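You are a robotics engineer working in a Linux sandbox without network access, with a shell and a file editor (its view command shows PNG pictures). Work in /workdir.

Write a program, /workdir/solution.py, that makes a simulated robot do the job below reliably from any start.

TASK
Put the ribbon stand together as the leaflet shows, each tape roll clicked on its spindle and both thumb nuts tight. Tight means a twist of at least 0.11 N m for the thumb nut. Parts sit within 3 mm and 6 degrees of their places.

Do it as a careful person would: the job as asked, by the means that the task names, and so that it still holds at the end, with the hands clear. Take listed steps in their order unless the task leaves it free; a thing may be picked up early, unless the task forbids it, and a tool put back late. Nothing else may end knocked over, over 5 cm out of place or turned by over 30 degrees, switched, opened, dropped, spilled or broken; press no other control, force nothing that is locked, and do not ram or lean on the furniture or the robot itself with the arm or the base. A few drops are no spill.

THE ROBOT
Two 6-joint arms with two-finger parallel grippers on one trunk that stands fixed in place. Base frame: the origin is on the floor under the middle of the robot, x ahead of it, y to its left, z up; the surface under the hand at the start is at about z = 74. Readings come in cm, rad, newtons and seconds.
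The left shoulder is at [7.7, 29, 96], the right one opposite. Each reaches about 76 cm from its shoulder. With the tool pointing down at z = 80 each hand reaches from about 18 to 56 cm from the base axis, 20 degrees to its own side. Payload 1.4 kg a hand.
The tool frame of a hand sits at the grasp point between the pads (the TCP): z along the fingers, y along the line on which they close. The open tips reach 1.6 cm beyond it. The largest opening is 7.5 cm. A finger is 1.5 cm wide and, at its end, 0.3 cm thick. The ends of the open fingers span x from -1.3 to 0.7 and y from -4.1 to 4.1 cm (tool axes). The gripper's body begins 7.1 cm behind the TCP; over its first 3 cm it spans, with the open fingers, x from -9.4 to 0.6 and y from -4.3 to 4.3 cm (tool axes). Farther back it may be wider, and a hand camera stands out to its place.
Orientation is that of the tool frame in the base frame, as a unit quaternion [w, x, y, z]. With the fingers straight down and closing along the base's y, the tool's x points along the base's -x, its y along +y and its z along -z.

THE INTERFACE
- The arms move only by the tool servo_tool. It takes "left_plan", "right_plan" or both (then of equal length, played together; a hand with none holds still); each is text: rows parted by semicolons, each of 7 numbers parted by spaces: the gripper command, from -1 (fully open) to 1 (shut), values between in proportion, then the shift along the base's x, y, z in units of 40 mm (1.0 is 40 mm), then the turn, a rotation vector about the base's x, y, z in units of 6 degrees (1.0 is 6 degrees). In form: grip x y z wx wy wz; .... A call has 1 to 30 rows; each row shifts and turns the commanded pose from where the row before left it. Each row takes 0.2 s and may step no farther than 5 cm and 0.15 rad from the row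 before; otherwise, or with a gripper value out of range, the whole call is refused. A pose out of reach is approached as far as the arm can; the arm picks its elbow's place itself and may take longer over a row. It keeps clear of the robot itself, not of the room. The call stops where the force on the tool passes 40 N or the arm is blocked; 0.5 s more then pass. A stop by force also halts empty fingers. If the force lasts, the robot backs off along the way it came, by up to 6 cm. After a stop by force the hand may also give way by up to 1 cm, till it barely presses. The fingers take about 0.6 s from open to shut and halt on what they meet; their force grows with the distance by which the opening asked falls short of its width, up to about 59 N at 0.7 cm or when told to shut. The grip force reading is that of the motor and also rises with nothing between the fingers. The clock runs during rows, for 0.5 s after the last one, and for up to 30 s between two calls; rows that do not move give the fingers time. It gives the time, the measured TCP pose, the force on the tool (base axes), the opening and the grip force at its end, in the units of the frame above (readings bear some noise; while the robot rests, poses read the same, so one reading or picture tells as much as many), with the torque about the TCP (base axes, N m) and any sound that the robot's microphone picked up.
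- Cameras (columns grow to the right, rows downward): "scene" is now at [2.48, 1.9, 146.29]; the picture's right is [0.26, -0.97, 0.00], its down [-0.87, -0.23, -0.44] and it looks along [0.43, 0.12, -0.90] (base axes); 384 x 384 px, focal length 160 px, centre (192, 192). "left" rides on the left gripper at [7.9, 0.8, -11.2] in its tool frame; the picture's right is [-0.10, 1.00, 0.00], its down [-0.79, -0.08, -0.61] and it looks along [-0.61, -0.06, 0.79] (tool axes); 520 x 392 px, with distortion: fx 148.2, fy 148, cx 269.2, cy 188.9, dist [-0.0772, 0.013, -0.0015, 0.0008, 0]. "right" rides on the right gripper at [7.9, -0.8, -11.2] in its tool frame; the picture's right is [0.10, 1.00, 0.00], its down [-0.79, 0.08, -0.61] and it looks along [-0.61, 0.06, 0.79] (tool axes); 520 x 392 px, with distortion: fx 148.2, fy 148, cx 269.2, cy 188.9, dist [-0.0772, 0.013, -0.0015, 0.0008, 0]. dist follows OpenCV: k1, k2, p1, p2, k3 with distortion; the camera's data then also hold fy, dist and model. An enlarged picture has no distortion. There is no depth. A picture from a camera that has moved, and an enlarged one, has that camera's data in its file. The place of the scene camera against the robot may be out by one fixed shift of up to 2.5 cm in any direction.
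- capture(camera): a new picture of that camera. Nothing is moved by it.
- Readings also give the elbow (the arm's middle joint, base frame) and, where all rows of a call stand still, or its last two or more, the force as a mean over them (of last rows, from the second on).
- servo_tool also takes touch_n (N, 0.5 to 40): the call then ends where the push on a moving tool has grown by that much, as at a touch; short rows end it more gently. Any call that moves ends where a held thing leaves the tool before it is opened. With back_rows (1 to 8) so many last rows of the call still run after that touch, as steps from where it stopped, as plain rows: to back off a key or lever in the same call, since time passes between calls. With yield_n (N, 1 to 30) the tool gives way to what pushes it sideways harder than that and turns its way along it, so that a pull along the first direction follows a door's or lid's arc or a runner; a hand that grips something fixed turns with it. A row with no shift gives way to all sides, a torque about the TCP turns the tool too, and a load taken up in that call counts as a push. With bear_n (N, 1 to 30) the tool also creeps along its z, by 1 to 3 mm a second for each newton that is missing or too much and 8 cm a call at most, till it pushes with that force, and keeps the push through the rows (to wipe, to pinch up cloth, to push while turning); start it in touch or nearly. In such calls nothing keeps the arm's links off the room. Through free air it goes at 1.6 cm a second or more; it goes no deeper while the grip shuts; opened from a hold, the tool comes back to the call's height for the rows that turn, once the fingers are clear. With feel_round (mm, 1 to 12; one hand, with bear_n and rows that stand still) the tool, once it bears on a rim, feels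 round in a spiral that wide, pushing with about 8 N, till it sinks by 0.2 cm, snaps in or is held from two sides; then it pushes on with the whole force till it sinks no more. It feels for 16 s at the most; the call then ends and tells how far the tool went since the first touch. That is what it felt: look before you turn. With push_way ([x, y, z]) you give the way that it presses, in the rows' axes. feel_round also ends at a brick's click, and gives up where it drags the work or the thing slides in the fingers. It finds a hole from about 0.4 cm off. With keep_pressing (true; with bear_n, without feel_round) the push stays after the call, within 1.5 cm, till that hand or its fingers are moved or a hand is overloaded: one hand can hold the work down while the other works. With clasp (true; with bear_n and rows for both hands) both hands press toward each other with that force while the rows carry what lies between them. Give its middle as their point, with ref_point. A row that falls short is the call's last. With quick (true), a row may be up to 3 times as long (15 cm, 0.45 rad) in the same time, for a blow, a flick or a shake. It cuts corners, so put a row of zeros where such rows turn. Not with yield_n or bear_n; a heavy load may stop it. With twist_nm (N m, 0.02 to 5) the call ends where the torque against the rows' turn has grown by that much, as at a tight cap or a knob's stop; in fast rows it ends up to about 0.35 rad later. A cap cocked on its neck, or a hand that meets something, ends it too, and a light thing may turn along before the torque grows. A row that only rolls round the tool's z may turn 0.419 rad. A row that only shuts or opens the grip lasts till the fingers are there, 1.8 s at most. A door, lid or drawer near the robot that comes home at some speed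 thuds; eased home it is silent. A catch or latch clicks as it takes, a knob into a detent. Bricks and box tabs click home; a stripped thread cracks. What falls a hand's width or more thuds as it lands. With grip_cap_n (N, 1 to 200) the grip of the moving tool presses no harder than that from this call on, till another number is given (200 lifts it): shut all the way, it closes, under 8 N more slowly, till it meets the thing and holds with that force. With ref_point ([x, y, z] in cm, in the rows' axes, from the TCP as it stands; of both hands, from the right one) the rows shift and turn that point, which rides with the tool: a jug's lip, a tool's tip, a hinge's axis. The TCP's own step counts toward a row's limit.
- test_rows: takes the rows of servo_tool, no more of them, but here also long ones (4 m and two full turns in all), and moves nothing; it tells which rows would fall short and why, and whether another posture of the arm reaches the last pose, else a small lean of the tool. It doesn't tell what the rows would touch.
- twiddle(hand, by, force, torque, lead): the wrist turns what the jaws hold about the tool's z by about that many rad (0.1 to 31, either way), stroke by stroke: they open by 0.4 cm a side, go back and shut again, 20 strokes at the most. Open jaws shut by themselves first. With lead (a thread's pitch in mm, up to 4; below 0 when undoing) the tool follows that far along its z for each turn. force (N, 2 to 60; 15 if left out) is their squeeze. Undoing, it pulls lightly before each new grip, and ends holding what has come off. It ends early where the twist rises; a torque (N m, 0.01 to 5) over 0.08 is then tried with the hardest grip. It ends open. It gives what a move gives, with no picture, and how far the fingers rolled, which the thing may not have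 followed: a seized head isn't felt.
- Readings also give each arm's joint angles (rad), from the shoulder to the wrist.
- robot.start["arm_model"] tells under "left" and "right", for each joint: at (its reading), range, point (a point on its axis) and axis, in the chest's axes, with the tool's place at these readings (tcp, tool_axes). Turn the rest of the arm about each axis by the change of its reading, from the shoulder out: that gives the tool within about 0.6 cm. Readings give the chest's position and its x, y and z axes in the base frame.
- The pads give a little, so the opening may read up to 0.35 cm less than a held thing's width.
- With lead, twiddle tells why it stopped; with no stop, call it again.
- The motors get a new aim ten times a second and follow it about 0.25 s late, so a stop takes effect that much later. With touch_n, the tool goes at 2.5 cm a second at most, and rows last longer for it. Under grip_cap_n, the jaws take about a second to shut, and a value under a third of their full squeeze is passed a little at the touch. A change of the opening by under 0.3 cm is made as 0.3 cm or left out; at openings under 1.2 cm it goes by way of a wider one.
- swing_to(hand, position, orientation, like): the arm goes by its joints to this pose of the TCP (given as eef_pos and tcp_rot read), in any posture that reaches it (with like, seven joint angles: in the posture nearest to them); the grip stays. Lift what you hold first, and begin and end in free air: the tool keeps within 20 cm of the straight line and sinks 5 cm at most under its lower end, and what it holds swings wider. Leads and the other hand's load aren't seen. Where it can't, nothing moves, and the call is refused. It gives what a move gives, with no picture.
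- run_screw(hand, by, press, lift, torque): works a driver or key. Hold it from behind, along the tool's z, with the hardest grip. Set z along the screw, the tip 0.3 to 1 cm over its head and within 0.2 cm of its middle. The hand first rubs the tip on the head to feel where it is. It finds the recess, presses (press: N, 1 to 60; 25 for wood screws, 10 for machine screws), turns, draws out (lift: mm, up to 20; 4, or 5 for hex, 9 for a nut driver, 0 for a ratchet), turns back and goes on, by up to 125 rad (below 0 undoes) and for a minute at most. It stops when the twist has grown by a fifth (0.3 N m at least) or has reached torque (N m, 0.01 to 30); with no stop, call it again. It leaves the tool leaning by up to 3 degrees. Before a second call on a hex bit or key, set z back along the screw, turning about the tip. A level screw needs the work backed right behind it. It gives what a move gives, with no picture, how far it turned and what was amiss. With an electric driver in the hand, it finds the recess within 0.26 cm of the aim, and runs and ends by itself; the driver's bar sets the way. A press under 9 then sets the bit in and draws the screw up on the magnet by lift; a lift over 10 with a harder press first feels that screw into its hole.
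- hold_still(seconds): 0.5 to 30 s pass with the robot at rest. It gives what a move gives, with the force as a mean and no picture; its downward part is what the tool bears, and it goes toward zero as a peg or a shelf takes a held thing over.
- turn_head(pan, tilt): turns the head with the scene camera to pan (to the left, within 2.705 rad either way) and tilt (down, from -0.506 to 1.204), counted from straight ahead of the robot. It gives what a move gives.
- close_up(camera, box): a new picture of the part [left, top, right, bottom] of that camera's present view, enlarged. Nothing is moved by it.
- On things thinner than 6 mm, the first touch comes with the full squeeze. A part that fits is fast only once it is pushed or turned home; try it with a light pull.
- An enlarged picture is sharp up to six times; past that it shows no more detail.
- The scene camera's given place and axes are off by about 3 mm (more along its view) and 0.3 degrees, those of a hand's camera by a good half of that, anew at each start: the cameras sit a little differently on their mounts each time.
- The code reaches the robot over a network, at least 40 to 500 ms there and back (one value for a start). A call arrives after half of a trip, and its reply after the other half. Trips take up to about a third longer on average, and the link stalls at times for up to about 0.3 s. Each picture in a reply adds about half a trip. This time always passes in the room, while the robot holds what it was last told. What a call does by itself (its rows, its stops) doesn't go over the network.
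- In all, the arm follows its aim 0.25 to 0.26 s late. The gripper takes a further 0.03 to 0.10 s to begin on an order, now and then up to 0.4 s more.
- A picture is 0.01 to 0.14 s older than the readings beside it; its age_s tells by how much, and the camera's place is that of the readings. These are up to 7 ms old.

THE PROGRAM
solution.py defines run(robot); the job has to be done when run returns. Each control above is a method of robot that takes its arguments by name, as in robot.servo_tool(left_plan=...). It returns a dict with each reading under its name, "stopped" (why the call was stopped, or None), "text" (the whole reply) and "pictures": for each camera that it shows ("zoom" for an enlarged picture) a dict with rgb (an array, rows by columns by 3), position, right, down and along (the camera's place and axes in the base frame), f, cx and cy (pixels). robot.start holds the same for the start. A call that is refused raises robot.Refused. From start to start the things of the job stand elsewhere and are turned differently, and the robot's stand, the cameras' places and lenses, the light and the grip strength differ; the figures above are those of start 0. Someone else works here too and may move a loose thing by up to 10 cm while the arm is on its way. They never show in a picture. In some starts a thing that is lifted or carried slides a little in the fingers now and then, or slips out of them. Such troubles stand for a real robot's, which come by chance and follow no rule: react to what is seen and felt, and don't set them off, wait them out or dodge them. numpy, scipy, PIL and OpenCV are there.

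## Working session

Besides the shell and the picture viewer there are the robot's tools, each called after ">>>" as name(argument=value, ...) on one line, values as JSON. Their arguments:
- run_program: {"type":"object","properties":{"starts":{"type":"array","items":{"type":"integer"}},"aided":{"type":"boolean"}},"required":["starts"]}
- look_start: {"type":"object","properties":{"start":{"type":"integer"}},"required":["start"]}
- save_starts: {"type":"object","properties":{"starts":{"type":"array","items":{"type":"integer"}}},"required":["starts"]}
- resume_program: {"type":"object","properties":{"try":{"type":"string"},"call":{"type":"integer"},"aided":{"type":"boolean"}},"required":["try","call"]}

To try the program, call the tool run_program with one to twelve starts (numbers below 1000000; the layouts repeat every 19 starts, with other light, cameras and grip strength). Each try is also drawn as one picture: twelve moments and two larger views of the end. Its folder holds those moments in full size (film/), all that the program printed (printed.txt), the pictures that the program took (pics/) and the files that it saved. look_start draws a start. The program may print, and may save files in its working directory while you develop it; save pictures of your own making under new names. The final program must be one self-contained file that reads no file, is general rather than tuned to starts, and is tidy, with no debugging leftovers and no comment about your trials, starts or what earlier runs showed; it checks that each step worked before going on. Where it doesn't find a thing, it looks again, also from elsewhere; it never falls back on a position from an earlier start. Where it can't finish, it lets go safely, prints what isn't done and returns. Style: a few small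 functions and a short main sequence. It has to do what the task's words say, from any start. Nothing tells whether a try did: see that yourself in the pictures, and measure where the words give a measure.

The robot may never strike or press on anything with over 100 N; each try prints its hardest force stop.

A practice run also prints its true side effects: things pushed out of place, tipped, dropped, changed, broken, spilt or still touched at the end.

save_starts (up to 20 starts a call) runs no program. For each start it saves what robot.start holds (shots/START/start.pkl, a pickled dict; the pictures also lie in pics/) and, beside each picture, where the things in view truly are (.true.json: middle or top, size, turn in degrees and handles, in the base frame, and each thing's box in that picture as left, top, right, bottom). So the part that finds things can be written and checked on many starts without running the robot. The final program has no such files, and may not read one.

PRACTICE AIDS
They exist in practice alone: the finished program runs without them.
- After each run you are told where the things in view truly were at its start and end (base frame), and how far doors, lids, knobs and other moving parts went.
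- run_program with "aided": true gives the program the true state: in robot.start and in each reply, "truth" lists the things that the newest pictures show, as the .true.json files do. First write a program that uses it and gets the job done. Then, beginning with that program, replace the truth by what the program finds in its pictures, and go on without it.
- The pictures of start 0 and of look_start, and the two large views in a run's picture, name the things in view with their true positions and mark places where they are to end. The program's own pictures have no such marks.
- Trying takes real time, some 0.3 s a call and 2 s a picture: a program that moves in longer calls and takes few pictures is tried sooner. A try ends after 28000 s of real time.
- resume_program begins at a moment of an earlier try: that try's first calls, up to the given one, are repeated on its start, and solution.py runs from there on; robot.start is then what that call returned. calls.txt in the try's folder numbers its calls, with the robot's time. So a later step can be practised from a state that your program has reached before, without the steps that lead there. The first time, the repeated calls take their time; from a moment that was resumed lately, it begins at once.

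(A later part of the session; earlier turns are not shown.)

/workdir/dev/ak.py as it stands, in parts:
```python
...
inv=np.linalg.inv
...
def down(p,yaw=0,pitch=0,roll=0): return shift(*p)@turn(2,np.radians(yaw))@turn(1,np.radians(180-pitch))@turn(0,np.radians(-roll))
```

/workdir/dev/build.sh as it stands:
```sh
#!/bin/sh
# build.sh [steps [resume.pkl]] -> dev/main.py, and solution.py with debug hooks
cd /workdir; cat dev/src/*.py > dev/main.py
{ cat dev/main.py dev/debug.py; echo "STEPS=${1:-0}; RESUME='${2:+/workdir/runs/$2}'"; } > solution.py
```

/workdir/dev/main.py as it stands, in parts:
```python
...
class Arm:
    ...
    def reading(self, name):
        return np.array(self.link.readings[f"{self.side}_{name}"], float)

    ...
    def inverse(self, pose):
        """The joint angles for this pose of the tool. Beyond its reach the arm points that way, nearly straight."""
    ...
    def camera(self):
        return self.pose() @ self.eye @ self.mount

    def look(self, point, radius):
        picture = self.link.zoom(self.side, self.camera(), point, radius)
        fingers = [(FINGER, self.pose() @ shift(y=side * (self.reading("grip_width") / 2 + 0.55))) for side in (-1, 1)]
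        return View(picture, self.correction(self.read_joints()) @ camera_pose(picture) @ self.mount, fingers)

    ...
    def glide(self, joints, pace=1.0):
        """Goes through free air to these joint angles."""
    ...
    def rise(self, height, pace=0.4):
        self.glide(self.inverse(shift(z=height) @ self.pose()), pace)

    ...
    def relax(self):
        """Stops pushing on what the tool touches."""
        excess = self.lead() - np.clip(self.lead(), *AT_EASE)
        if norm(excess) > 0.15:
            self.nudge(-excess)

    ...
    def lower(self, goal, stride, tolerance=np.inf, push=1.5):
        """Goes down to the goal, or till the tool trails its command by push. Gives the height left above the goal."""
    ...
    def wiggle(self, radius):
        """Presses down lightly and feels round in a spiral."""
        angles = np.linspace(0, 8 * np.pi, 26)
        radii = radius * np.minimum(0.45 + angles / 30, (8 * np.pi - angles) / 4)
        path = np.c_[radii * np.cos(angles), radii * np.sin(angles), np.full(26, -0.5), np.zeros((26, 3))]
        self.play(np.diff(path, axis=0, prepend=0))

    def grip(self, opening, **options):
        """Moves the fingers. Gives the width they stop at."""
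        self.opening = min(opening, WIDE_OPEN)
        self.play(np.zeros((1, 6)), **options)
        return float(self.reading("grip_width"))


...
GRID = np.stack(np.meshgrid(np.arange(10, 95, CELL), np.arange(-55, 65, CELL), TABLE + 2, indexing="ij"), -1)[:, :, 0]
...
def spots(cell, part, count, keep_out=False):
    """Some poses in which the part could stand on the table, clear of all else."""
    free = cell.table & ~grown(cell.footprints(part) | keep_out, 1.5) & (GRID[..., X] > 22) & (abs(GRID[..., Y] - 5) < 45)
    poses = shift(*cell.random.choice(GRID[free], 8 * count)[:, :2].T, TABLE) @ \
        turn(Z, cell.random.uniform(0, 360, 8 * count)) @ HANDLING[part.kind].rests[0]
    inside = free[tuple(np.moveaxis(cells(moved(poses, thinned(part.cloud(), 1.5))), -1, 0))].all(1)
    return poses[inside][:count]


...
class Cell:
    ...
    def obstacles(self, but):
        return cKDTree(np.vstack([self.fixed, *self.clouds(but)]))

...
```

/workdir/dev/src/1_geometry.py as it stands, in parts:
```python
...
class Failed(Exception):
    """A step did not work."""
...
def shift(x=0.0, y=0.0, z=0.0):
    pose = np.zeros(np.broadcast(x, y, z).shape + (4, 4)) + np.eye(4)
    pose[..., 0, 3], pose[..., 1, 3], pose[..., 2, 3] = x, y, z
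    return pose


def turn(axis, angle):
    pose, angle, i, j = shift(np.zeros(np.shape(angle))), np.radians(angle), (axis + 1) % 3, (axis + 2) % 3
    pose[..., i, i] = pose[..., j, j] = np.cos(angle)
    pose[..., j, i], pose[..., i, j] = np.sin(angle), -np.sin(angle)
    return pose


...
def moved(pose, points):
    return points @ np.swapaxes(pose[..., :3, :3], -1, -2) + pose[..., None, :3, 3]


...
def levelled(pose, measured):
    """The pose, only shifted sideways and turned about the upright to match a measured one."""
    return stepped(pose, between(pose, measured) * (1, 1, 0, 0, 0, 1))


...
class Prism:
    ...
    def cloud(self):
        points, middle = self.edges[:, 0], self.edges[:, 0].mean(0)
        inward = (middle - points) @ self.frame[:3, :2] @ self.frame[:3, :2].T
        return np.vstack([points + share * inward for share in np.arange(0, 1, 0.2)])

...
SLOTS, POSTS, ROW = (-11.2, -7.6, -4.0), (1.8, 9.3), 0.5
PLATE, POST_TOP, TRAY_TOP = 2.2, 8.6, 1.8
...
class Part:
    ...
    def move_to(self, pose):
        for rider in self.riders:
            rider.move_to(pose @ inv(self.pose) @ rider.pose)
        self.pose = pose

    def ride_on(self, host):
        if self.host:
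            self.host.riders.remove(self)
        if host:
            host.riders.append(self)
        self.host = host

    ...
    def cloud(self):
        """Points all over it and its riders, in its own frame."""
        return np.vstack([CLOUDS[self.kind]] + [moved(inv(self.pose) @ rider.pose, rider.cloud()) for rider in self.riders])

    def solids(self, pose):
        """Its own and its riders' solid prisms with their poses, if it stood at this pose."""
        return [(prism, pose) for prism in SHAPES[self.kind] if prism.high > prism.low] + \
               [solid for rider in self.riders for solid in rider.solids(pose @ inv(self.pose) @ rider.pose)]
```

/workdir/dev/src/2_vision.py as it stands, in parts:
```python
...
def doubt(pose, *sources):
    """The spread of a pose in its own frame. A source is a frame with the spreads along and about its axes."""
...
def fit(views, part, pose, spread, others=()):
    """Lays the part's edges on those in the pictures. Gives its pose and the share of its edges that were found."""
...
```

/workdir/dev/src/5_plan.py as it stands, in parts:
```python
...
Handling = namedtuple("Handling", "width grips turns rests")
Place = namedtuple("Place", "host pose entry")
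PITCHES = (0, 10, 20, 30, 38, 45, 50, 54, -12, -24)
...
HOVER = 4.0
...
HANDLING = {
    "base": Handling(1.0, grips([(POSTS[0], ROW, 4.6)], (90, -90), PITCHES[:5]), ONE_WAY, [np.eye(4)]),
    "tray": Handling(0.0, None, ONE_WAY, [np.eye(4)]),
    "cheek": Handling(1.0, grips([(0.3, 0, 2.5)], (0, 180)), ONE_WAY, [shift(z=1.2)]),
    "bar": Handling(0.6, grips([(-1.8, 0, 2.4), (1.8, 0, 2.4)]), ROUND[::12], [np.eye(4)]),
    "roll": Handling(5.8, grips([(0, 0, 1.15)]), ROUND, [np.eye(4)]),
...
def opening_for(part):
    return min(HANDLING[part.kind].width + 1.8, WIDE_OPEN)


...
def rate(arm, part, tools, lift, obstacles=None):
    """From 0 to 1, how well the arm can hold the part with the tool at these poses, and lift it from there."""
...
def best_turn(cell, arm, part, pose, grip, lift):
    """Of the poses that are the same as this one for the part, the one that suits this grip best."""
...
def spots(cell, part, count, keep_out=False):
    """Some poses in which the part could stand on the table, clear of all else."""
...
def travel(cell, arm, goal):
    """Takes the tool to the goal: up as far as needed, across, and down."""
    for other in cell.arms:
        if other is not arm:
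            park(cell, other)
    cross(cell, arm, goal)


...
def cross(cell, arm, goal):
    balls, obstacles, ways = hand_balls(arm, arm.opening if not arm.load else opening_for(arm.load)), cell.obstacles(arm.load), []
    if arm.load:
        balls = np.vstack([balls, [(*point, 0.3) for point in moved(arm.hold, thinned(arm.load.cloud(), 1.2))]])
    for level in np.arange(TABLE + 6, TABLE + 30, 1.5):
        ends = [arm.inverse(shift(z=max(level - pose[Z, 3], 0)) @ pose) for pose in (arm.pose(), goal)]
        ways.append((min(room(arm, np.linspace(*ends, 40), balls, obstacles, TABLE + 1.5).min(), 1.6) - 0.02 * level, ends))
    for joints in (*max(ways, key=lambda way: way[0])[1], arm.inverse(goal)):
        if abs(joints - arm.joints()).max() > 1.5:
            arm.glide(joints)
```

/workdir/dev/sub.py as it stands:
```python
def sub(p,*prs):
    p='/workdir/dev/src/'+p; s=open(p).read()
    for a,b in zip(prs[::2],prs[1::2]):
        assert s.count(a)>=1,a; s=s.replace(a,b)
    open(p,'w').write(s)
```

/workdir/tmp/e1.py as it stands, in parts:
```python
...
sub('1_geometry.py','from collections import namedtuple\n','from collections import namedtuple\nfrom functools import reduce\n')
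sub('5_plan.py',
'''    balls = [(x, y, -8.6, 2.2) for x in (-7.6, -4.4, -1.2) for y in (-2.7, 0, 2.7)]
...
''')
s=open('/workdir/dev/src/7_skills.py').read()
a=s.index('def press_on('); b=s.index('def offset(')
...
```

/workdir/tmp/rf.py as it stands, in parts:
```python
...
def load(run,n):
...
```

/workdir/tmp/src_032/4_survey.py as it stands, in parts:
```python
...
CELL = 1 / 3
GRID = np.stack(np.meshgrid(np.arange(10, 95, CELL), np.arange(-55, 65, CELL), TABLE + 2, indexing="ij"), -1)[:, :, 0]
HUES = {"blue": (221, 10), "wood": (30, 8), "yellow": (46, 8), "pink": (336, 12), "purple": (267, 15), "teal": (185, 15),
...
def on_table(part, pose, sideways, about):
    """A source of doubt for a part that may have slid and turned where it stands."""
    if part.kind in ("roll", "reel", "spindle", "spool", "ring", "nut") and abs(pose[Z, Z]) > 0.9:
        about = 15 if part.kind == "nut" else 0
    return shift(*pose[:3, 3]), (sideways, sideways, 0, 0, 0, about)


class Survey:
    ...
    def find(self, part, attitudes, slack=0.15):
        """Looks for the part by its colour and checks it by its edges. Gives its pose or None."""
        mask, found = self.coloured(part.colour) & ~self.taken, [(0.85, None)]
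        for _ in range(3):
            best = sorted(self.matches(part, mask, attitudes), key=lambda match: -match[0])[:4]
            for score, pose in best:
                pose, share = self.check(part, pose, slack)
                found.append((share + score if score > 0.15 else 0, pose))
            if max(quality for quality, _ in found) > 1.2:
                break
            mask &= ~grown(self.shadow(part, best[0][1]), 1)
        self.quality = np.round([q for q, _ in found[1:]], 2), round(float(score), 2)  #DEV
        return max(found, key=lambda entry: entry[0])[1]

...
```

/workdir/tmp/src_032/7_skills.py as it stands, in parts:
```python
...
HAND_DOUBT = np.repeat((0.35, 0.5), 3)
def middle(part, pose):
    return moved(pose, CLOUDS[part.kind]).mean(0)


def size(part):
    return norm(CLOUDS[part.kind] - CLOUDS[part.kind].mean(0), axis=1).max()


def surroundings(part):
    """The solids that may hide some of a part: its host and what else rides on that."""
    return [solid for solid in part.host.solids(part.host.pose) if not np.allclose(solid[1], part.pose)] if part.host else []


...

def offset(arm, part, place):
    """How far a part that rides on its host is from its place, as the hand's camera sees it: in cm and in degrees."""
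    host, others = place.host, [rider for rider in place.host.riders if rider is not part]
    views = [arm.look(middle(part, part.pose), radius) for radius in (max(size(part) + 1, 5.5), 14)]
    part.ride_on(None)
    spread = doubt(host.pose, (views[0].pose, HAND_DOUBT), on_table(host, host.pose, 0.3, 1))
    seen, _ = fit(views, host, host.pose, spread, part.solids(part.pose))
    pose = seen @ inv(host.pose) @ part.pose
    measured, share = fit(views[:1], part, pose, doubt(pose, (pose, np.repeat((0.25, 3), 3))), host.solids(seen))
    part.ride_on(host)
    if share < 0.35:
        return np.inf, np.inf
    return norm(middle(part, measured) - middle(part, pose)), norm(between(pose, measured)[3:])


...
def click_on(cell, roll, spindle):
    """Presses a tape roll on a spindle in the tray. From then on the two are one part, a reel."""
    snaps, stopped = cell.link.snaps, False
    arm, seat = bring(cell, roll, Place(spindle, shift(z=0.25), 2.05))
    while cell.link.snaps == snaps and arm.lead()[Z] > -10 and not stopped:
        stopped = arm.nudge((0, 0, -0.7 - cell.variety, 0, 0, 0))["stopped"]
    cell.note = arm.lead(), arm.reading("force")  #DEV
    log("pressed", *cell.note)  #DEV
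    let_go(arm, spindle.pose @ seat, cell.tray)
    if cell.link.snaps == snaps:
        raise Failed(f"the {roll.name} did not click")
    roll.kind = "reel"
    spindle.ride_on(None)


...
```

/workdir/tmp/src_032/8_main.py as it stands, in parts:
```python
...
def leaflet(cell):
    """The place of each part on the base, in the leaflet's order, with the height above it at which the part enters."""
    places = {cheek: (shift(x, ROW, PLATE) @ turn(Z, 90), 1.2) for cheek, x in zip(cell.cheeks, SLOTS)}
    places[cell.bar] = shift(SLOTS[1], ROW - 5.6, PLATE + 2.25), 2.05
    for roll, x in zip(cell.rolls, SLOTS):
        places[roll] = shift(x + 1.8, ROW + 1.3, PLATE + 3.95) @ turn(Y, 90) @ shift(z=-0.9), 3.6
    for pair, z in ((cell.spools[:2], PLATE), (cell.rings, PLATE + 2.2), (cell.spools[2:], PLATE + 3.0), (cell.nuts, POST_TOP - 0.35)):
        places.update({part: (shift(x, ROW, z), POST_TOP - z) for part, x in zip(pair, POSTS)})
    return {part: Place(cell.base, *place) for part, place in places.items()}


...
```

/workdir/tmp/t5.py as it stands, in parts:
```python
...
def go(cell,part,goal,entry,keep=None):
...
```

```bash
cd /workdir; python3 - <<'P'
import sys,re; sys.path.insert(0,'/workdir/dev')
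from sub import sub
sub('4_survey.py',"[(0.85, None)]","[(1.1, None)]","> 1.2:\n                break","> 1.3:\n                break","np.arange(10, 95, CELL)","np.arange(10, 90, CELL)")
sub('5_plan.py','Place = namedtuple("Place", "host pose entry")','Place = namedtuple("Place", "host pose entry leeway")')
p='/workdir/dev/src/7_skills.py'; s=open(p).read()
a=s.index('def surroundings(part):'); b=s.index('def offset(arm, part, place):')
s=s[:a]+'''def look_at(arm, part, pose, margin=2.0):
    return arm.look(middle(part, pose), max(size(part) + margin, 5.5))


def locate(views, part, pose, slack, others=()):
    """Measures a standing part in the hand's pictures."""
    for wider in (1, 3):
        spread = doubt(pose, (views[0].pose, HAND_DOUBT * slack), on_table(part, pose, 0.5 * wider * slack, 2 * wider * slack))
        measured, share = fit(views, part, pose, spread, others)
        if share > 0.45:
            return measured
    raise Failed(f"the {part.name} is not where it was")


def locate_with_host(views, part, pose, slack, others=()):
    """Measures a part by the whole that it rides on, and notes where that whole now stands."""
    whole = part.host or part
    measured = locate(views, whole, pose @ inv(part.pose) @ whole.pose, slack, others)
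    whole.move_to(levelled(whole.pose, measured))
    return measured @ inv(whole.pose) @ part.pose


def sight(arm, part, pose, slack):
    """Measures a part by its own edges alone."""
    around = [(prism, pose @ inv(part.pose) @ place) for prism, place in part.host.solids(part.host.pose)
              if not np.allclose(place, part.pose)] if part.host else []
    return locate([look_at(arm, part, pose)], part, pose, slack, around)


def check_hold(arm):
    if arm.reading("grip_width") < 0.5 * HANDLING[arm.load.kind].width:
        part, arm.load = arm.load, None
        raise Failed(f"the {part.name} slipped out")


def pick(cell, arm, part, grip):
    pose = best_turn(cell, arm, part, part.pose, grip, 3)
    grip, arm.opening = inv(part.pose) @ pose @ grip, opening_for(part)
    travel(cell, arm, shift(z=HOVER + 1) @ part.pose @ grip)
    views = [look_at(arm, part, part.pose, margin) for margin in ((2, 10) if part.host else (2,))]
    seen = locate_with_host(views, part, part.pose, 1)
    arm.lower(shift(z=1.5) @ seen @ grip, 1.5, tolerance=0.5)
    seen = sight(arm, part, seen, 0.5)
    if arm.lower(seen @ grip, 0.9, tolerance=0.25) > 0.5:
        raise Failed(f"the fingers don't get down to the {part.name}")
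    hold = inv(arm.pose()) @ seen
    if abs(arm.grip(0) + 0.15 - HANDLING[part.kind].width) > 0.4:
        raise Failed(f"the {part.name} is not between the fingers")
    arm.load, arm.hold, part.found = part, hold, False
    part.ride_on(None)


def measure_hold(arm, view, slack):
    """Measures how the held part sits between the fingers, where it may have slid down. Tells whether it was seen."""
    check_hold(arm)
    pose, pads, fits = arm.pose() @ arm.hold, arm.pose() @ shift(z=1), [(0.45, None)]
    for slid in np.arange(0, max(moved(pose, arm.load.cloud())[:, Z].max() - pads[Z, 3] + 0.4, 0.1), 0.6):
        spreads = (0.4, 0.2, 0.4, 1.5, 8, 1.5) if slid else slack * np.array([0.25, 0.25, 0.25, 1.2, 3, 1.2])
        measured, share = fit([view], arm.load, shift(z=-slid) @ pose, doubt(shift(z=-slid) @ pose, (pads, spreads)))
        fits.append((share - 0.08 * (slid > 0), measured))
        if fits[-1][0] > 0.8:
            break
    measured = max(fits, key=lambda entry: entry[0])[1]
    if measured is not None:
        arm.hold = inv(arm.pose()) @ measured
    return measured is not None


def let_go(arm, pose, host=None):
    part, arm.load = arm.load, None
    arm.relax()
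    arm.grip(opening_for(part) - 0.4)
    part.move_to(pose)
    part.ride_on(host)
    part.found = True
    arm.rise(HOVER)


def put_down(cell, arm, spot):
    part = arm.load
    spot = best_turn(cell, arm, part, spot, inv(arm.hold), 3)
    arm.rise(3)
    travel(cell, arm, shift(z=3.5) @ spot @ inv(arm.hold))
    seen = measure_hold(arm, look_at(arm, part, arm.pose() @ arm.hold), 1)
    arm.lower(shift(z=0.4) @ spot @ inv(arm.hold), 1.2)
    left = arm.lower(shift(z=-0.8) @ spot @ inv(arm.hold), 0.5, push=0.7)
    check_hold(arm)
    if seen and left > 2:
        raise Failed(f"something is in the way of the {part.name}")
    let_go(arm, spot)


def aim(arm, host, seat, host_pose, slack):
    """Measures the host and the held part in the same pictures. Gives the host's pose."""
    part = arm.load
    views = [look_at(arm, part, (arm.pose() @ arm.hold + host_pose @ seat) / 2, 1.5)]
    if slack == 1:
        views.append(arm.look(middle(part, host_pose @ seat), 14))
    if not measure_hold(arm, views[0], slack):
        raise Failed(f"the {part.name} can't be seen in the hand")
    return locate_with_host(views, host, host_pose, slack, part.solids(arm.pose() @ arm.hold))


def sink(arm, tool, place):
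    """Lowers the held part until the tool has this pose, and feels round where it catches. Tells whether it got there."""
    arm.lower(shift(z=place.entry - 0.1) @ tool, 0.35, tolerance=0.1, push=0.8)
    for radius in (0.7, 1.1, None):
        left = arm.lower(shift(z=-0.8) @ tool, 0.8, push=1.2) - 0.8
        check_hold(arm)
        if left < (place.leeway if radius != 0.7 else min(place.leeway, place.entry - 0.5)):
            return True
        if radius:
            arm.wiggle(radius)
    return False


def insert(cell, arm, place):
    """Lowers the held part into its place. If it catches, aims anew, nearer or farther along the camera's line of sight."""
    host, entry = place.host, place.entry
    seat = inv(host.pose) @ best_turn(cell, arm, arm.load, host.pose @ place.pose, inv(arm.hold), entry + 1)
    arm.rise(3)
    travel(cell, arm, shift(z=entry + 2.5) @ host.pose @ seat @ inv(arm.hold))
    for farther in (0, 0.3, -0.3, 0.5, -0.5):
        seen = aim(arm, host, seat, host.pose, 1)
        arm.lower(shift(z=entry + 0.6) @ seen @ seat @ inv(arm.hold), 0.6)
        tool = aim(arm, host, seat, seen, 0.4) @ seat @ inv(arm.hold)
        ahead = arm.camera()[:2, Z]
        if sink(arm, shift(*farther * ahead / norm(ahead)) @ tool, place):
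            return seat
        arm.relax()
        arm.glide(arm.inverse(shift(z=entry + 2.5) @ tool), 0.3)
    raise Failed(f"the {arm.load.name} does not go in")


'''+s[b:]
s=s.replace("Place(spindle, shift(z=0.25), 2.05)","Place(spindle, shift(z=0.25), 2.05, 1.0)")
open(p,'w').write(s)
sub('8_main.py',
 '''"""The place of each part on the base, in the leaflet's order, with the height above it at which the part enters."""''',
 '''"""Each part's place on the base, in the leaflet's order, and the heights above it at which it enters and may be let go."""''',
 "turn(Z, 90), 1.2) for","turn(Z, 90), 1.2, 0.5) for","PLATE + 2.25), 2.05","PLATE + 2.25), 2.05, 0.5","shift(z=-0.9), 3.6","shift(z=-0.9), 3.6, 0.6",
 """    for pair, z in ((cell.spools[:2], PLATE), (cell.rings, PLATE + 2.2), (cell.spools[2:], PLATE + 3.0), (cell.nuts, POST_TOP - 0.35)):
        places.update({part: (shift(x, ROW, z), POST_TOP - z) for part, x in zip(pair, POSTS)})
""","""    for pair, z in ((cell.spools[:2], PLATE), (cell.rings, PLATE + 2.2), (cell.spools[2:], PLATE + 3.0)):
        places.update({part: (shift(x, ROW, z), POST_TOP - z, 1.0) for part, x in zip(pair, POSTS)})
    places.update({nut: (shift(x, ROW, POST_TOP - 0.35), 0.35, 0.25) for nut, x in zip(cell.nuts, POSTS)})
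""",
 """        if arm.load:
            poses = spots(cell, arm.load, 200)
            ratings = rate(arm, arm.load, poses[:, None] @ HANDLING[arm.load.kind].turns @ inv(arm.hold), 3, cell.obstacles(None))
""","""        if arm.load and arm.reading("grip_width") < 0.5 * HANDLING[arm.load.kind].width:
            arm.load = None
        if arm.load:
            poses = spots(cell, arm.load, 200)
            tools = shift(z=0.5) @ poses[:, None] @ HANDLING[arm.load.kind].turns @ inv(arm.hold)
            ratings = rate(arm, arm.load, tools, 3, cell.obstacles(None))
""")
P
sh dev/build.sh; cd tmp; python3 t4.py 2>&1 | cut -c1-150 | tail -22; python3 t5.py 0 3 13 16 5
```

```text
0 [1.82 1.41 1.4  1.76] [ 1.04 -1.02 -0.94] Q [1.51 1.58 1.32 1.61 1.57 1.53 1.47 1.92 1.93] err [0.  0.1 0.1 0.2 0.2 0.3 0.3 6.3 0.1 0.1 0.1 0.1 0.1 
1 [1.57 1.88 1.87 1.42] [ 0.23  0.96 -0.79] Q [1.37 1.69 1.62 1.59 1.56 1.45 1.41 1.96 1.93] err [ 0.   0.1  0.1  0.2  0.3  0.5  0.3  0.2 29.8  0.1  0
2 [1.89 1.61 1.58 1.75] [ 0.54  0.98 -0.22] Q [1.45 1.69 1.67 1.57 1.6  1.55 1.49 2.   1.99] err [ 0.   0.2  0.1  0.4  0.6  0.5  0.8  0.1 13.4  0.2  0
3 [1.55 1.92 1.84 1.46] [-1.33 -0.35 -0.52] Q [1.5  1.71 1.41 1.64 1.63 1.58 1.57 1.97 1.96] err [ 0.   0.1  0.1  0.3  0.4  0.3  0.5 16.3  0.1  0.   0
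4 [1.56 1.87 1.81 1.4 ] [-1.07  0.63 -0.51] Q [1.53 1.72 1.68 1.52 1.58 1.38 1.48 1.89 1.95] err [ 0.   0.   0.3  0.4  0.5  0.2  0.5 12.   0.   0.1  0
5 [1.54 1.88 1.81 1.39] [ 1.42 -0.23 -0.26] Q [1.42 1.72 1.68 1.53 1.55 1.41 1.54 1.93 1.96] err [ 0.   0.1  0.1  0.6  0.4  0.2  0.5  0.2 22.3  0.2  0
6 [1.91 1.51 1.46 1.81] [-0.32  1.09 -0.8 ] Q [1.48 1.62 1.55 1.61 1.65 1.52 1.53 1.96 1.96] err [ 0.   0.   0.   0.3  0.4  0.3  0.5 19.5  0.2  0.   0
7 [1.54 1.88 1.87 1.36] [-1.3   0.24 -0.4 ] Q [1.44 1.7  1.68 1.61 1.64 1.61 1.55 1.99 1.93] err [ 0.   0.1  0.1  0.3  0.4  0.6  0.4 38.   0.2  0.2  0
8 [1.87 1.62 1.81 1.54] [-0.4   1.4  -1.17] Q [1.51 1.72 1.68 1.54 1.59 1.57 1.55 1.91 1.93] err [ 0.   0.   0.   0.4  0.3  0.5  0.6  0.  18.2  0.2  0
9 [1.55 1.87 1.78 1.46] [-1.34 -0.   -0.8 ] Q [1.51 1.71 1.62 1.62 1.54 1.44 1.35 1.96 1.95] err [ 0.   0.1  0.1  0.4  0.3  0.3  0.4  0.2 27.6  0.1  0
10 [1.89 1.57 1.47 1.77] [-1.01 -0.55 -0.34] Q [1.49 1.73 1.67 1.61 1.6  1.63 1.52 1.94 1.95] err [ 0.   0.1  0.1  0.4  0.1  0.4  0.5  0.2 29.6  0.1  
11 [1.59 1.9  1.87 1.44] [ 0.88  0.97 -0.82] Q [1.5  1.72 1.62 1.6  1.61 1.53 1.48 1.89 1.88] err [ 0.   0.2  0.2  0.2  0.3  0.1  0.2 21.2  0.1  0.1  
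12 [1.51 1.86 1.83 1.35] [ 1.2  -1.15 -0.65] Q [1.54 1.59 1.66 1.58 1.62 1.5  1.56 1.93 1.86] err [ 0.   0.2  0.2  0.2  0.4  0.3  0.3  0.2 36.9  0.   
13 [1.88 1.53 1.77 1.45] [-0.72 -0.96 -0.42] Q [1.48 1.67 1.53 1.57 1.58 1.46 1.51 1.87 1.8 ] err [ 0.   0.1  0.1  0.3  0.4  0.4  0.3 13.7  0.1  0.1  
14 [1.91 1.56 1.82 1.47] [-0.61 -0.65 -0.25] Q [1.44 1.7  1.71 1.62 1.62 1.54 1.59 1.95 1.96] err [0.  0.3 0.1 0.4 0.1 0.4 0.5 0.2 0.2 0.1 0.1 0.2 0.1
15 [1.89 1.54 1.52 1.71] [ 0.63 -0.83 -0.53] Q [1.45 1.73 1.69 1.59 1.66 1.49 1.56 1.9  1.94] err [ 0.   0.1  0.1  0.3  0.5  0.3  0.2  0.2 14.   0.1  
MISSING ['nut 2']
16 [1.51 1.81 1.45 1.75] [ 1.06 -1.5  -0.72] Q [1.41 1.53 1.42 1.6  1.51 1.47 1.43 1.9  0.76] err [ 0.   0.2  0.2  0.5  0.5  0.4  0.5  0.3 34.9  0.2  
17 [1.93 1.57 1.47 1.81] [-1.1  -0.74 -0.04] Q [1.33 1.7  1.69 1.59 1.6  1.57 1.6  1.97 1.92] err [ 0.   0.1  0.   0.2  0.3  0.5  0.4 33.9  0.1  0.1  
18 [1.52 1.89 1.84 1.39] [-0.29 -1.72 -0.41] Q [1.51 1.7  1.67 1.55 1.58 1.53 1.51 1.92 1.69] err [ 0.   0.   0.1  0.2  0.1  0.2  0.4  0.  18.5  0.   
1000 [1.48 1.86 1.84 1.33] [ 1.63  1.1  -1.08] Q [1.51 1.71 1.66 1.51 1.62 1.4  1.59 1.9  1.94] err [ 0.   0.2  0.2  0.4  0.4  0.4  0.3  0.2 37.1  0. 
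3.824972152709961
0 base [43.7 15.2] 15 -> [40. 15.] 25 [] cost 1.3 (array([1.]), array([0.01])) 2s
    carry 1.00 che1:r10(0.85) che2:r10(0.47) che3:r20(0.48) bar1:r0(0.62) redl:l0(0.68)|l50~(0.22)l0(0.72) grel:r12(0.62)|r50~(0.24)l0(0.72) pinl:l0(0.74) goll:l0(0.81) rin1:l0(0.53) rin2:l20(0.36) purl:l0(0.84) teal:l0(0.84) nut1:l0(0.71) nut2:l0(0.71) 4s
3 base [40.51  6.  ] -90 -> [40.51  6.  ] -90 [] cost 0.5 (array([1.]), array([0.5])) 1s
    carry 1.00 che1:r38(0.34) che2:r30(0.38) che3:r20(0.48) bar1:r20(0.53) redl:r0(0.69)|l45~(0.22)l0(0.72) grel:r12(0.62)|l45~(0.24)l0(0.72) pinl:l0(0.74) goll:l0(0.80) rin1:l0(0.53) rin2:r0(0.53) purl:l0(0.84) teal:l0(0.84) nut1:l0(0.71) nut2:l0(0.71) 4s
13 base [40.5  1. ] -90 -> [40.5  1. ] -90 [] cost 0.4 (array([0.82]), array([0.08])) 2s
    carry 1.00 che1:r30(0.59) che2:r20(0.44) che3:r10(0.52) bar1:r10(0.62) redl:l12(0.43)|l45~(0.22)l0(0.72) grel:r0(0.71)|l45~(0.24)l0(0.72) pinl:l0(0.70) goll:l20(0.58) rin1:r0(0.53) rin2:r0(0.53) purl:l0(0.84) teal:r20(0.65) nut1:l0(0.71) nut2:r0(0.62) 4s
16 base [38.9  13.79] -98 -> [38.9  13.79] -98 [] cost 0.6 (array([1.]), array([0.56])) 1s
    carry 1.00 che1:l20(0.75) che2:l30(0.38) che3:l45(0.21) bar1:l10(0.63) redl:l0(0.69)|l45~(0.23)l180(0.74) grel:r12(0.62)|l45~(0.22)l180(0.74) pinl:l0(0.74) goll:l0(0.81) rin1:l0(0.53) rin2:r0(0.53) purl:l0(0.84) teal:l12(0.74) nut1:l0(0.71) 4s
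5 base [51.8 -4.1] -91 -> [44. -6.] -91 ['purple spool', 'nut 2'] cost 3.5 (array([0.98]), array([0.01])) 2s
    purple spool:l0~(0.71) nut 2:r0~(0.50) carry 0.83 che1:r20(0.75) che2:r10(0.47) che3:r10(0.52) bar1:r0(0.65) redl:r0(0.69)|l45~(0.22)l12(0.69) grel:r0(0.71)|r50~(0.25)r170(0.73) pinl:l20(0.52) goll:l30(0.40) rin1:r0(0.53) rin2:r0(0.53) purl:r0(0.84) teal:l30(0.45) nut1:l20(0.53) nut2:r0(0.71) 16s
```

```bash
cd /workdir; python3 - <<'P'
import sys,re; sys.path.insert(0,'/workdir/dev')
from sub import sub
sub('5_plan.py',"(GRID[..., X] > 22) &","(GRID[..., X] > 24) &")
P
sh dev/build.sh; python3 -m pyflakes dev/main.py 2>/dev/null | head
```

```text
(no output)
```

>>> run_program(starts=[118,119,206,198,201,202,203,204], aided=true)

```text
start 118: the program ran to its end; ended at 1426 s after 983 calls; force stops 0; side effects: none; picture: runs/035_start118/film.png
truly, at the start (base frame, cm): ribbon stand base middle [55.6, 12.4, 78.3], turned -91.0 degrees; stand cheek middle [58.4, -6.3, 77.7], turned -85.0 degrees; stand cheek middle [58.8, -10.5, 77.7], turned -85.0 degrees; stand cheek middle [59.1, -14.6, 77.7], turned -85.0 degrees; tear bar middle [50.3, -12.2, 76.5], turned -85.0 degrees; tape spindle middle [45.2, -8.6, 77.0], turned -85.0 degrees; tape spindle middle [45.8, -16.1, 77.0], turned -85.0 degrees; pink ribbon spool middle [73.9, 37.3, 75.1], turned -79.0 degrees; gold ribbon spool middle [64.6, 35.5, 75.1], turned 151.0 degrees; purple ribbon spool middle [51.8, 34.5, 75.1], turned 138.0 degrees; teal ribbon spool middle [70.0, 26.0, 75.1], turned 150.0 degrees; spacer ring middle [39.2, -9.2, 77.0], turned -85.0 degrees; spacer ring middle [39.8, -16.6, 77.0], turned -85.0 degrees; red tape roll middle [41.3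, 13.3, 74.9], turned -12.0 degrees; green tape roll middle [70.5, 6.7, 74.9], turned -146.0 degrees; thumb nut middle [35.3, 20.1, 74.9], turned 178.0 degrees
truly, at the end (base frame, cm): ribbon stand base middle [37.2, 12.0, 78.3], turned -80.0 degrees; stand cheek middle [35.0, 23.0, 78.1], turned -80.0 degrees; stand cheek middle [35.6, 19.4, 78.1], turned -80.0 degrees; stand cheek middle [36.2, 15.8, 78.1], turned -80.0 degrees; tear bar middle [31.1, 18.6, 80.0], turned -80.0 degrees; tape spindle middle [37.5, 21.5, 80.2], turned -170.0 degrees; tape spindle middle [38.1, 17.9, 80.2], turned -170.0 degrees; pink ribbon spool middle [38.0, 10.2, 77.3], turned -23.0 degrees; gold ribbon spool middle [39.2, 2.9, 77.3], turned -155.0 degrees; purple ribbon spool middle [38.0, 10.3, 80.3], turned 89.0 degrees; teal ribbon spool middle [39.2, 3.0, 80.3], turned 55.0 degrees; spacer ring middle [38.0, 10.3, 78.8], turned 39.0 degrees; spacer ring middle [39.3, 3.0, 78.8], turned -97.0 degrees; red tape roll middle [37.5, 21.5, 80.2], turned -170.0 degrees; green tape roll middle [38.1, 17.9, 80.2], turned -170.0 degrees; thumb nut middle [39.3, 3.0, 83.1], turned 99.0 degrees

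start 119: the program ran to its end; ended at 1270 s after 1008 calls; force stops 0; side effects: none; picture: runs/035_start119/film.png
truly, at the start (base frame, cm): ribbon stand base middle [51.8, -4.1, 78.3], turned -91.0 degrees; stand cheek middle [54.3, -24.1, 77.7], turned -90.0 degrees; stand cheek middle [54.3, -28.3, 77.7], turned -90.0 degrees; stand cheek middle [54.3, -32.5, 77.7], turned -90.0 degrees; tear bar middle [45.7, -29.3, 76.5], turned -90.0 degrees; tape spindle middle [40.9, -25.4, 77.0], turned -90.0 degrees; tape spindle middle [40.9, -32.9, 77.0], turned -90.0 degrees; pink ribbon spool middle [59.4, 27.2, 75.1], turned 154.0 degrees; gold ribbon spool middle [48.4, 21.0, 75.1], turned -63.0 degrees; purple ribbon spool middle [37.8, 9.3, 75.1], turned 91.0 degrees; teal ribbon spool middle [63.8, 17.7, 75.1], turned 172.0 degrees; spacer ring middle [34.9, -25.4, 77.0], turned -90.0 degrees; spacer ring middle [34.9, -32.9, 77.0], turned -90.0 degrees; red tape roll middle [31.4, -3.0, 74.9], turned 176.0 degrees; green tape roll middle [33.1, -13.5, 74.9], turned -32.0 degrees; thumb nut middle [38.9, 21.7, 74.9], turned -161.0 degrees
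truly, at the end (base frame, cm): ribbon stand base middle [44.4, -5.5, 78.3], turned -94.0 degrees; stand cheek middle [44.7, 5.7, 78.1], turned -94.0 degrees; stand cheek middle [44.5, 2.1, 78.1], turned -94.0 degrees; stand cheek middle [44.3, -1.5, 78.1], turned -94.0 degrees; tear bar middle [39.9, 2.4, 80.0], turned -94.0 degrees; tape spindle middle [46.8, 3.8, 80.2], turned 177.0 degrees; tape spindle middle [46.6, 0.3, 80.2], turned 177.0 degrees; pink ribbon spool middle [44.8, -7.4, 77.3], turned 75.0 degrees; gold ribbon spool middle [44.4, -14.8, 77.3], turned -175.0 degrees; purple ribbon spool middle [44.8, -7.3, 80.3], turned 131.0 degrees; teal ribbon spool middle [44.4, -14.8, 80.3], turned 86.0 degrees; spacer ring middle [44.8, -7.4, 78.8], turned 176.0 degrees; spacer ring middle [44.4, -14.8, 78.8], turned -92.0 degrees; red tape roll middle [46.8, 3.8, 80.2], turned -3.0 degrees; green tape roll middle [46.6, 0.3, 80.2], turned 177.0 degrees; thumb nut middle [44.8, -7.3, 83.1], turned 118.0 degrees

start 206: the program ran to its end; ended at 1040 s after 741 calls; force stops 0; side effects: none; picture: runs/035_start206/film.png
truly, at the start (base frame, cm): ribbon stand base middle [38.9, 13.8, 78.3], turned -98.0 degrees; stand cheek middle [42.7, -8.5, 77.7], turned -91.0 degrees; stand cheek middle [42.6, -12.7, 77.7], turned -91.0 degrees; stand cheek middle [42.5, -16.9, 77.7], turned -91.0 degrees; tear bar middle [34.0, -13.5, 76.5], turned -91.0 degrees; tape spindle middle [29.2, -9.4, 77.0], turned -91.0 degrees; tape spindle middle [29.1, -16.9, 77.0], turned -91.0 degrees; pink ribbon spool middle [36.0, 43.5, 75.1], turned -84.0 degrees; gold ribbon spool middle [55.1, 37.8, 75.1], turned -146.0 degrees; purple ribbon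 spool middle [37.4, 33.6, 75.1], turned 154.0 degrees; teal ribbon spool middle [56.9, 14.1, 75.1], turned -77.0 degrees; spacer ring middle [23.2, -9.2, 77.0], turned -91.0 degrees; spacer ring middle [23.1, -16.7, 77.0], turned -91.0 degrees; red tape roll middle [22.6, 15.6, 74.9], turned 159.0 degrees; green tape roll middle [21.9, 5.2, 74.9], turned -147.0 degrees; thumb nut middle [25.7, 23.7, 74.9], turned -64.0 degrees
truly, at the end (base frame, cm): ribbon stand base middle [38.9, 13.7, 78.3], turned -98.0 degrees; stand cheek middle [40.0, 24.9, 78.1], turned -97.0 degrees; stand cheek middle [39.5, 21.3, 78.1], turned -97.0 degrees; stand cheek middle [39.0, 17.7, 78.1], turned -97.0 degrees; tear bar middle [34.9, 21.9, 80.0], turned 83.0 degrees; tape spindle middle [41.9, 22.7, 80.2], turned -7.0 degrees; tape spindle middle [41.5, 19.2, 80.2], turned 173.0 degrees; pink ribbon spool middle [39.2, 11.9, 77.3], turned 177.0 degrees; gold ribbon spool middle [38.1, 4.6, 77.3], turned 7.0 degrees; purple ribbon spool middle [39.1, 11.9, 80.3], turned 145.0 degrees; teal ribbon spool middle [38.1, 4.6, 80.3], turned -175.0 degrees; spacer ring middle [39.1, 11.9, 78.8], turned 127.0 degrees; spacer ring middle [38.2, 4.6, 78.8], turned 82.0 degrees; red tape roll middle [41.9, 22.7, 80.2], turned 173.0 degrees; green tape roll middle [41.5, 19.2, 80.2], turned 173.0 degrees; thumb nut middle [39.2, 11.9, 83.1], turned -158.0 degrees

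start 198: the program ran to its end; ended at 921 s after 934 calls; force stops 1, the hardest at 40 N; side effects: none; picture: runs/035_start198/film.png
truly, at the start (base frame, cm): ribbon stand base middle [52.8, 0.1, 78.3], turned 2.0 degrees; stand cheek middle [55.4, -12.0, 77.7], turned -86.0 degrees; stand cheek middle [55.7, -16.2, 77.7], turned -86.0 degrees; stand cheek middle [56.0, -20.4, 77.7], turned -86.0 degrees; tear bar middle [47.2, -17.9, 76.5], turned -86.0 degrees; tape spindle middle [42.1, -14.2, 77.0], turned -86.0 degrees; tape spindle middle [42.7, -21.7, 77.0], turned -86.0 degrees; pink ribbon spool middle [67.0, 25.6, 75.1], turned -93.0 degrees; gold ribbon spool middle [45.0, 23.4, 75.1], turned 173.0 degrees; purple ribbon spool middle [33.7, 31.3, 75.1], turned 116.0 degrees; teal ribbon spool middle [47.8, 33.4, 75.1], turned 56.0 degrees; spacer ring middle [36.1, -14.7, 77.0], turned -86.0 degrees; spacer ring middle [36.7, -22.1, 77.0], turned -86.0 degrees; red tape roll middle [37.2, 14.3, 74.9], turned 134.0 degrees; green tape roll middle [51.8, 14.6, 74.9], turned -112.0 degrees; thumb nut middle [34.2, 6.5, 74.9], turned 63.0 degrees
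truly, at the end (base frame, cm): ribbon stand base middle [37.5, 11.3, 78.3], turned -3.0 degrees; stand cheek middle [26.3, 11.4, 78.1], turned -3.0 degrees; stand cheek middle [29.9, 11.3, 78.1], turned -3.0 degrees; stand cheek middle [33.5, 11.1, 78.1], turned -3.0 degrees; tear bar middle [29.7, 6.7, 80.0], turned 178.0 degrees; tape spindle middle [28.3, 13.5, 80.2], turned -93.0 degrees; tape spindle middle [31.9, 13.4, 80.2], turned -93.0 degrees; pink ribbon spool middle [39.3, 11.8, 77.3], turned -139.0 degrees; gold ribbon spool middle [46.8, 11.4, 77.3], turned 156.0 degrees; purple ribbon spool middle [39.4, 11.8, 80.3], turned 116.0 degrees; teal ribbon spool middle [46.8, 11.5, 80.3], turned 56.0 degrees; spacer ring middle [39.3, 11.7, 78.8], turned -79.0 degrees; spacer ring middle [46.8, 11.4, 78.8], turned -33.0 degrees; red tape roll middle [28.3, 13.5, 80.2], turned 87.0 degrees; green tape roll middle [31.9, 13.4, 80.2], turned 87.0 degrees; thumb nut middle [39.4, 11.8, 83.1], turned 57.0 degrees

start 201: the program ran to its end; ended at 1041 s after 922 calls; force stops 0; side effects: none; picture: runs/035_start201/film.png
truly, at the start (base frame, cm): ribbon stand base middle [44.3, 5.0, 78.3], turned -91.0 degrees; stand cheek middle [46.5, -13.9, 77.7], turned -93.0 degrees; stand cheek middle [46.3, -18.1, 77.7], turned -93.0 degrees; stand cheek middle [46.1, -22.3, 77.7], turned -93.0 degrees; tear bar middle [37.7, -18.6, 76.5], turned -93.0 degrees; tape spindle middle [33.1, -14.4, 77.0], turned -93.0 degrees; tape spindle middle [32.7, -21.9, 77.0], turned -93.0 degrees; pink ribbon spool middle [63.4, 35.7, 75.1], turned 66.0 degrees; gold ribbon spool middle [46.9, 25.7, 75.1], turned -165.0 degrees; purple ribbon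 spool middle [29.3, 15.9, 75.1], turned 158.0 degrees; teal ribbon spool middle [58.0, 3.3, 75.1], turned -55.0 degrees; spacer ring middle [27.1, -14.1, 77.0], turned -93.0 degrees; spacer ring middle [26.7, -21.6, 77.0], turned -93.0 degrees; red tape roll middle [34.6, 25.3, 74.9], turned 0.0 degrees; green tape roll middle [27.8, 0.7, 74.9], turned 172.0 degrees; thumb nut middle [26.1, 25.6, 74.9], turned -100.0 degrees
truly, at the end (base frame, cm): ribbon stand base middle [40.1, 6.5, 78.3], turned -92.0 degrees; stand cheek middle [40.2, 17.6, 78.1], turned -92.0 degrees; stand cheek middle [40.1, 14.0, 78.1], turned -92.0 degrees; stand cheek middle [39.9, 10.4, 78.1], turned -92.0 degrees; tear bar middle [35.4, 14.2, 80.0], turned -92.0 degrees; tape spindle middle [42.3, 15.7, 80.2], turned 178.0 degrees; tape spindle middle [42.2, 12.1, 80.2], turned 178.0 degrees; pink ribbon spool middle [40.6, 4.7, 77.3], turned 105.0 degrees; gold ribbon spool middle [40.3, -2.7, 77.3], turned 57.0 degrees; purple ribbon spool middle [40.6, 4.6, 80.3], turned 153.0 degrees; teal ribbon spool middle [40.3, -2.8, 80.3], turned -106.0 degrees; spacer ring middle [40.6, 4.7, 78.8], turned 134.0 degrees; spacer ring middle [40.3, -2.7, 78.8], turned 57.0 degrees; red tape roll middle [42.3, 15.7, 80.2], turned -3.0 degrees; green tape roll middle [42.2, 12.1, 80.2], turned -2.0 degrees; thumb nut middle [40.3, -2.8, 83.1], turned 177.0 degrees

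start 202: the program ran to its end; ended at 983 s after 814 calls; force stops 0; side effects: none; picture: runs/035_start202/film.png
truly, at the start (base frame, cm): ribbon stand base middle [46.5, 14.5, 78.3], turned -91.0 degrees; stand cheek middle [48.0, -4.9, 77.7], turned -88.0 degrees; stand cheek middle [48.1, -9.1, 77.7], turned -88.0 degrees; stand cheek middle [48.3, -13.3, 77.7], turned -88.0 degrees; tear bar middle [39.6, -10.4, 76.5], turned -88.0 degrees; tape spindle middle [34.6, -6.6, 77.0], turned -88.0 degrees; tape spindle middle [34.9, -14.1, 77.0], turned -88.0 degrees; pink ribbon spool middle [48.8, 34.5, 75.1], turned 158.0 degrees; gold ribbon spool middle [60.2, 12.4, 75.1], turned -154.0 degrees; purple ribbon spool middle [44.7, 47.8, 75.1], turned -57.0 degrees; teal ribbon spool middle [34.1, 8.6, 75.1], turned 4.0 degrees; spacer ring middle [28.6, -6.9, 77.0], turned -88.0 degrees; spacer ring middle [29.0, -14.4, 77.0], turned -88.0 degrees; red tape roll middle [24.8, 12.0, 74.9], turned -23.0 degrees; green tape roll middle [26.2, 22.7, 74.9], turned 35.0 degrees; thumb nut middle [60.6, 19.7, 74.9], turned -61.0 degrees
truly, at the end (base frame, cm): ribbon stand base middle [38.4, 13.4, 78.3], turned -92.0 degrees; stand cheek middle [38.3, 24.6, 78.1], turned -92.0 degrees; stand cheek middle [38.2, 21.0, 78.1], turned -92.0 degrees; stand cheek middle [38.1, 17.4, 78.1], turned -92.0 degrees; tear bar middle [33.6, 21.1, 80.0], turned -91.0 degrees; tape spindle middle [40.5, 22.7, 80.2], turned -1.0 degrees; tape spindle middle [40.4, 19.1, 80.2], turned 179.0 degrees; pink ribbon spool middle [38.8, 11.6, 77.3], turned 63.0 degrees; gold ribbon spool middle [38.6, 4.2, 77.3], turned -114.0 degrees; purple ribbon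 spool middle [38.9, 11.6, 80.3], turned -106.0 degrees; teal ribbon spool middle [38.6, 4.2, 80.3], turned -91.0 degrees; spacer ring middle [38.9, 11.6, 78.8], turned -63.0 degrees; spacer ring middle [38.7, 4.2, 78.8], turned 56.0 degrees; red tape roll middle [40.5, 22.7, 80.2], turned -1.0 degrees; green tape roll middle [40.4, 19.1, 80.2], turned 179.0 degrees; thumb nut middle [40.5, 11.1, 82.3], turned -90.0 degrees

start 203: the program ran to its end; ended at 828 s after 700 calls; force stops 0; side effects: none; picture: runs/035_start203/film.png
truly, at the start (base frame, cm): ribbon stand base middle [40.5, 1.0, 78.3], turned -90.0 degrees; stand cheek middle [44.5, -16.9, 77.7], turned -88.0 degrees; stand cheek middle [44.6, -21.1, 77.7], turned -88.0 degrees; stand cheek middle [44.7, -25.3, 77.7], turned -88.0 degrees; tear bar middle [36.0, -22.4, 76.5], turned -88.0 degrees; tape spindle middle [31.1, -18.5, 77.0], turned -88.0 degrees; tape spindle middle [31.3, -26.0, 77.0], turned -88.0 degrees; pink ribbon spool middle [57.1, 28.5, 75.1], turned 40.0 degrees; gold ribbon spool middle [44.7, 22.4, 75.1], turned 150.0 degrees; purple ribbon spool middle [36.1, 24.3, 75.1], turned 3.0 degrees; teal ribbon spool middle [53.3, -2.8, 75.1], turned 83.0 degrees; spacer ring middle [25.1, -18.6, 77.0], turned -88.0 degrees; spacer ring middle [25.3, -26.1, 77.0], turned -88.0 degrees; red tape roll middle [23.3, 24.1, 74.9], turned -55.0 degrees; green tape roll middle [22.6, -4.6, 74.9], turned 1.0 degrees; thumb nut middle [21.3, 14.7, 74.9], turned -35.0 degrees
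truly, at the end (base frame, cm): ribbon stand base middle [40.5, 1.0, 78.3], turned -90.0 degrees; stand cheek middle [40.1, 12.2, 78.1], turned -90.0 degrees; stand cheek middle [40.1, 8.6, 78.1], turned -90.0 degrees; stand cheek middle [40.1, 5.0, 78.1], turned -90.0 degrees; tear bar middle [35.5, 8.6, 80.0], turned -91.0 degrees; tape spindle middle [42.4, 10.3, 80.2], turned 180.0 degrees; tape spindle middle [42.4, 6.8, 80.2], turned 180.0 degrees; pink ribbon spool middle [41.0, -0.7, 77.3], turned 39.0 degrees; gold ribbon spool middle [40.9, -8.2, 77.3], turned 74.0 degrees; purple ribbon spool middle [41.0, -0.8, 80.3], turned 33.0 degrees; teal ribbon spool middle [41.0, -8.2, 80.3], turned -8.0 degrees; spacer ring middle [41.0, -0.8, 78.8], turned -16.0 degrees; spacer ring middle [41.1, -8.2, 78.8], turned -118.0 degrees; red tape roll middle [42.4, 10.3, 80.2], turned 0.0 degrees; green tape roll middle [42.4, 6.8, 80.2], turned 0.0 degrees; thumb nut middle [41.0, -8.2, 83.1], turned -30.0 degrees

start 204: the program ran to its end; ended at 862 s after 769 calls; force stops 10, the hardest at 40 N; side effects: none; picture: runs/035_start204/film.png
truly, at the start (base frame, cm): ribbon stand base middle [44.4, 0.7, 78.3], turned -86.0 degrees; stand cheek middle [46.8, -19.2, 77.7], turned -91.0 degrees; stand cheek middle [46.7, -23.4, 77.7], turned -91.0 degrees; stand cheek middle [46.6, -27.6, 77.7], turned -91.0 degrees; tear bar middle [38.1, -24.3, 76.5], turned -91.0 degrees; tape spindle middle [33.4, -20.2, 77.0], turned -91.0 degrees; tape spindle middle [33.2, -27.7, 77.0], turned -91.0 degrees; pink ribbon spool middle [66.7, 28.1, 75.1], turned -92.0 degrees; gold ribbon spool middle [28.6, 6.3, 75.1], turned 148.0 degrees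; purple ribbon spool middle [50.7, 30.0, 75.1], turned 124.0 degrees; teal ribbon spool middle [57.0, 20.7, 75.1], turned 79.0 degrees; spacer ring middle [27.4, -20.1, 77.0], turned -91.0 degrees; spacer ring middle [27.2, -27.6, 77.0], turned -91.0 degrees; red tape roll middle [28.2, 17.8, 74.9], turned 41.0 degrees; green tape roll middle [59.3, -11.5, 74.9], turned 179.0 degrees; thumb nut middle [57.7, 9.3, 74.9], turned 113.0 degrees
truly, at the end (base frame, cm): ribbon stand base middle [41.0, 2.4, 78.3], turned -87.0 degrees; stand cheek middle [40.1, 13.6, 78.1], turned -88.0 degrees; stand cheek middle [40.3, 10.0, 78.1], turned -88.0 degrees; stand cheek middle [40.4, 6.4, 78.1], turned -88.0 degrees; tear bar middle [35.7, 9.7, 80.0], turned 93.0 degrees; tape spindle middle [42.4, 11.8, 80.2], turned -177.0 degrees; tape spindle middle [42.6, 8.2, 80.2], turned -178.0 degrees; pink ribbon spool middle [41.5, 0.6, 77.3], turned -58.0 degrees; gold ribbon spool middle [41.9, -6.8, 77.3], turned 123.0 degrees; purple ribbon spool middle [41.6, 0.6, 80.3], turned 99.0 degrees; teal ribbon spool middle [41.9, -6.8, 80.3], turned -126.0 degrees; spacer ring middle [41.6, 0.6, 78.8], turned -163.0 degrees; spacer ring middle [41.9, -6.8, 78.8], turned -13.0 degrees; red tape roll middle [42.4, 11.8, 80.2], turned 3.0 degrees; green tape roll middle [42.6, 8.2, 80.2], turned -178.0 degrees; thumb nut middle [57.5, 9.2, 74.9], turned 108.0 degrees
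Stopped: the left arm was stopped on its way. Not done: nut 1, nut 2.
```

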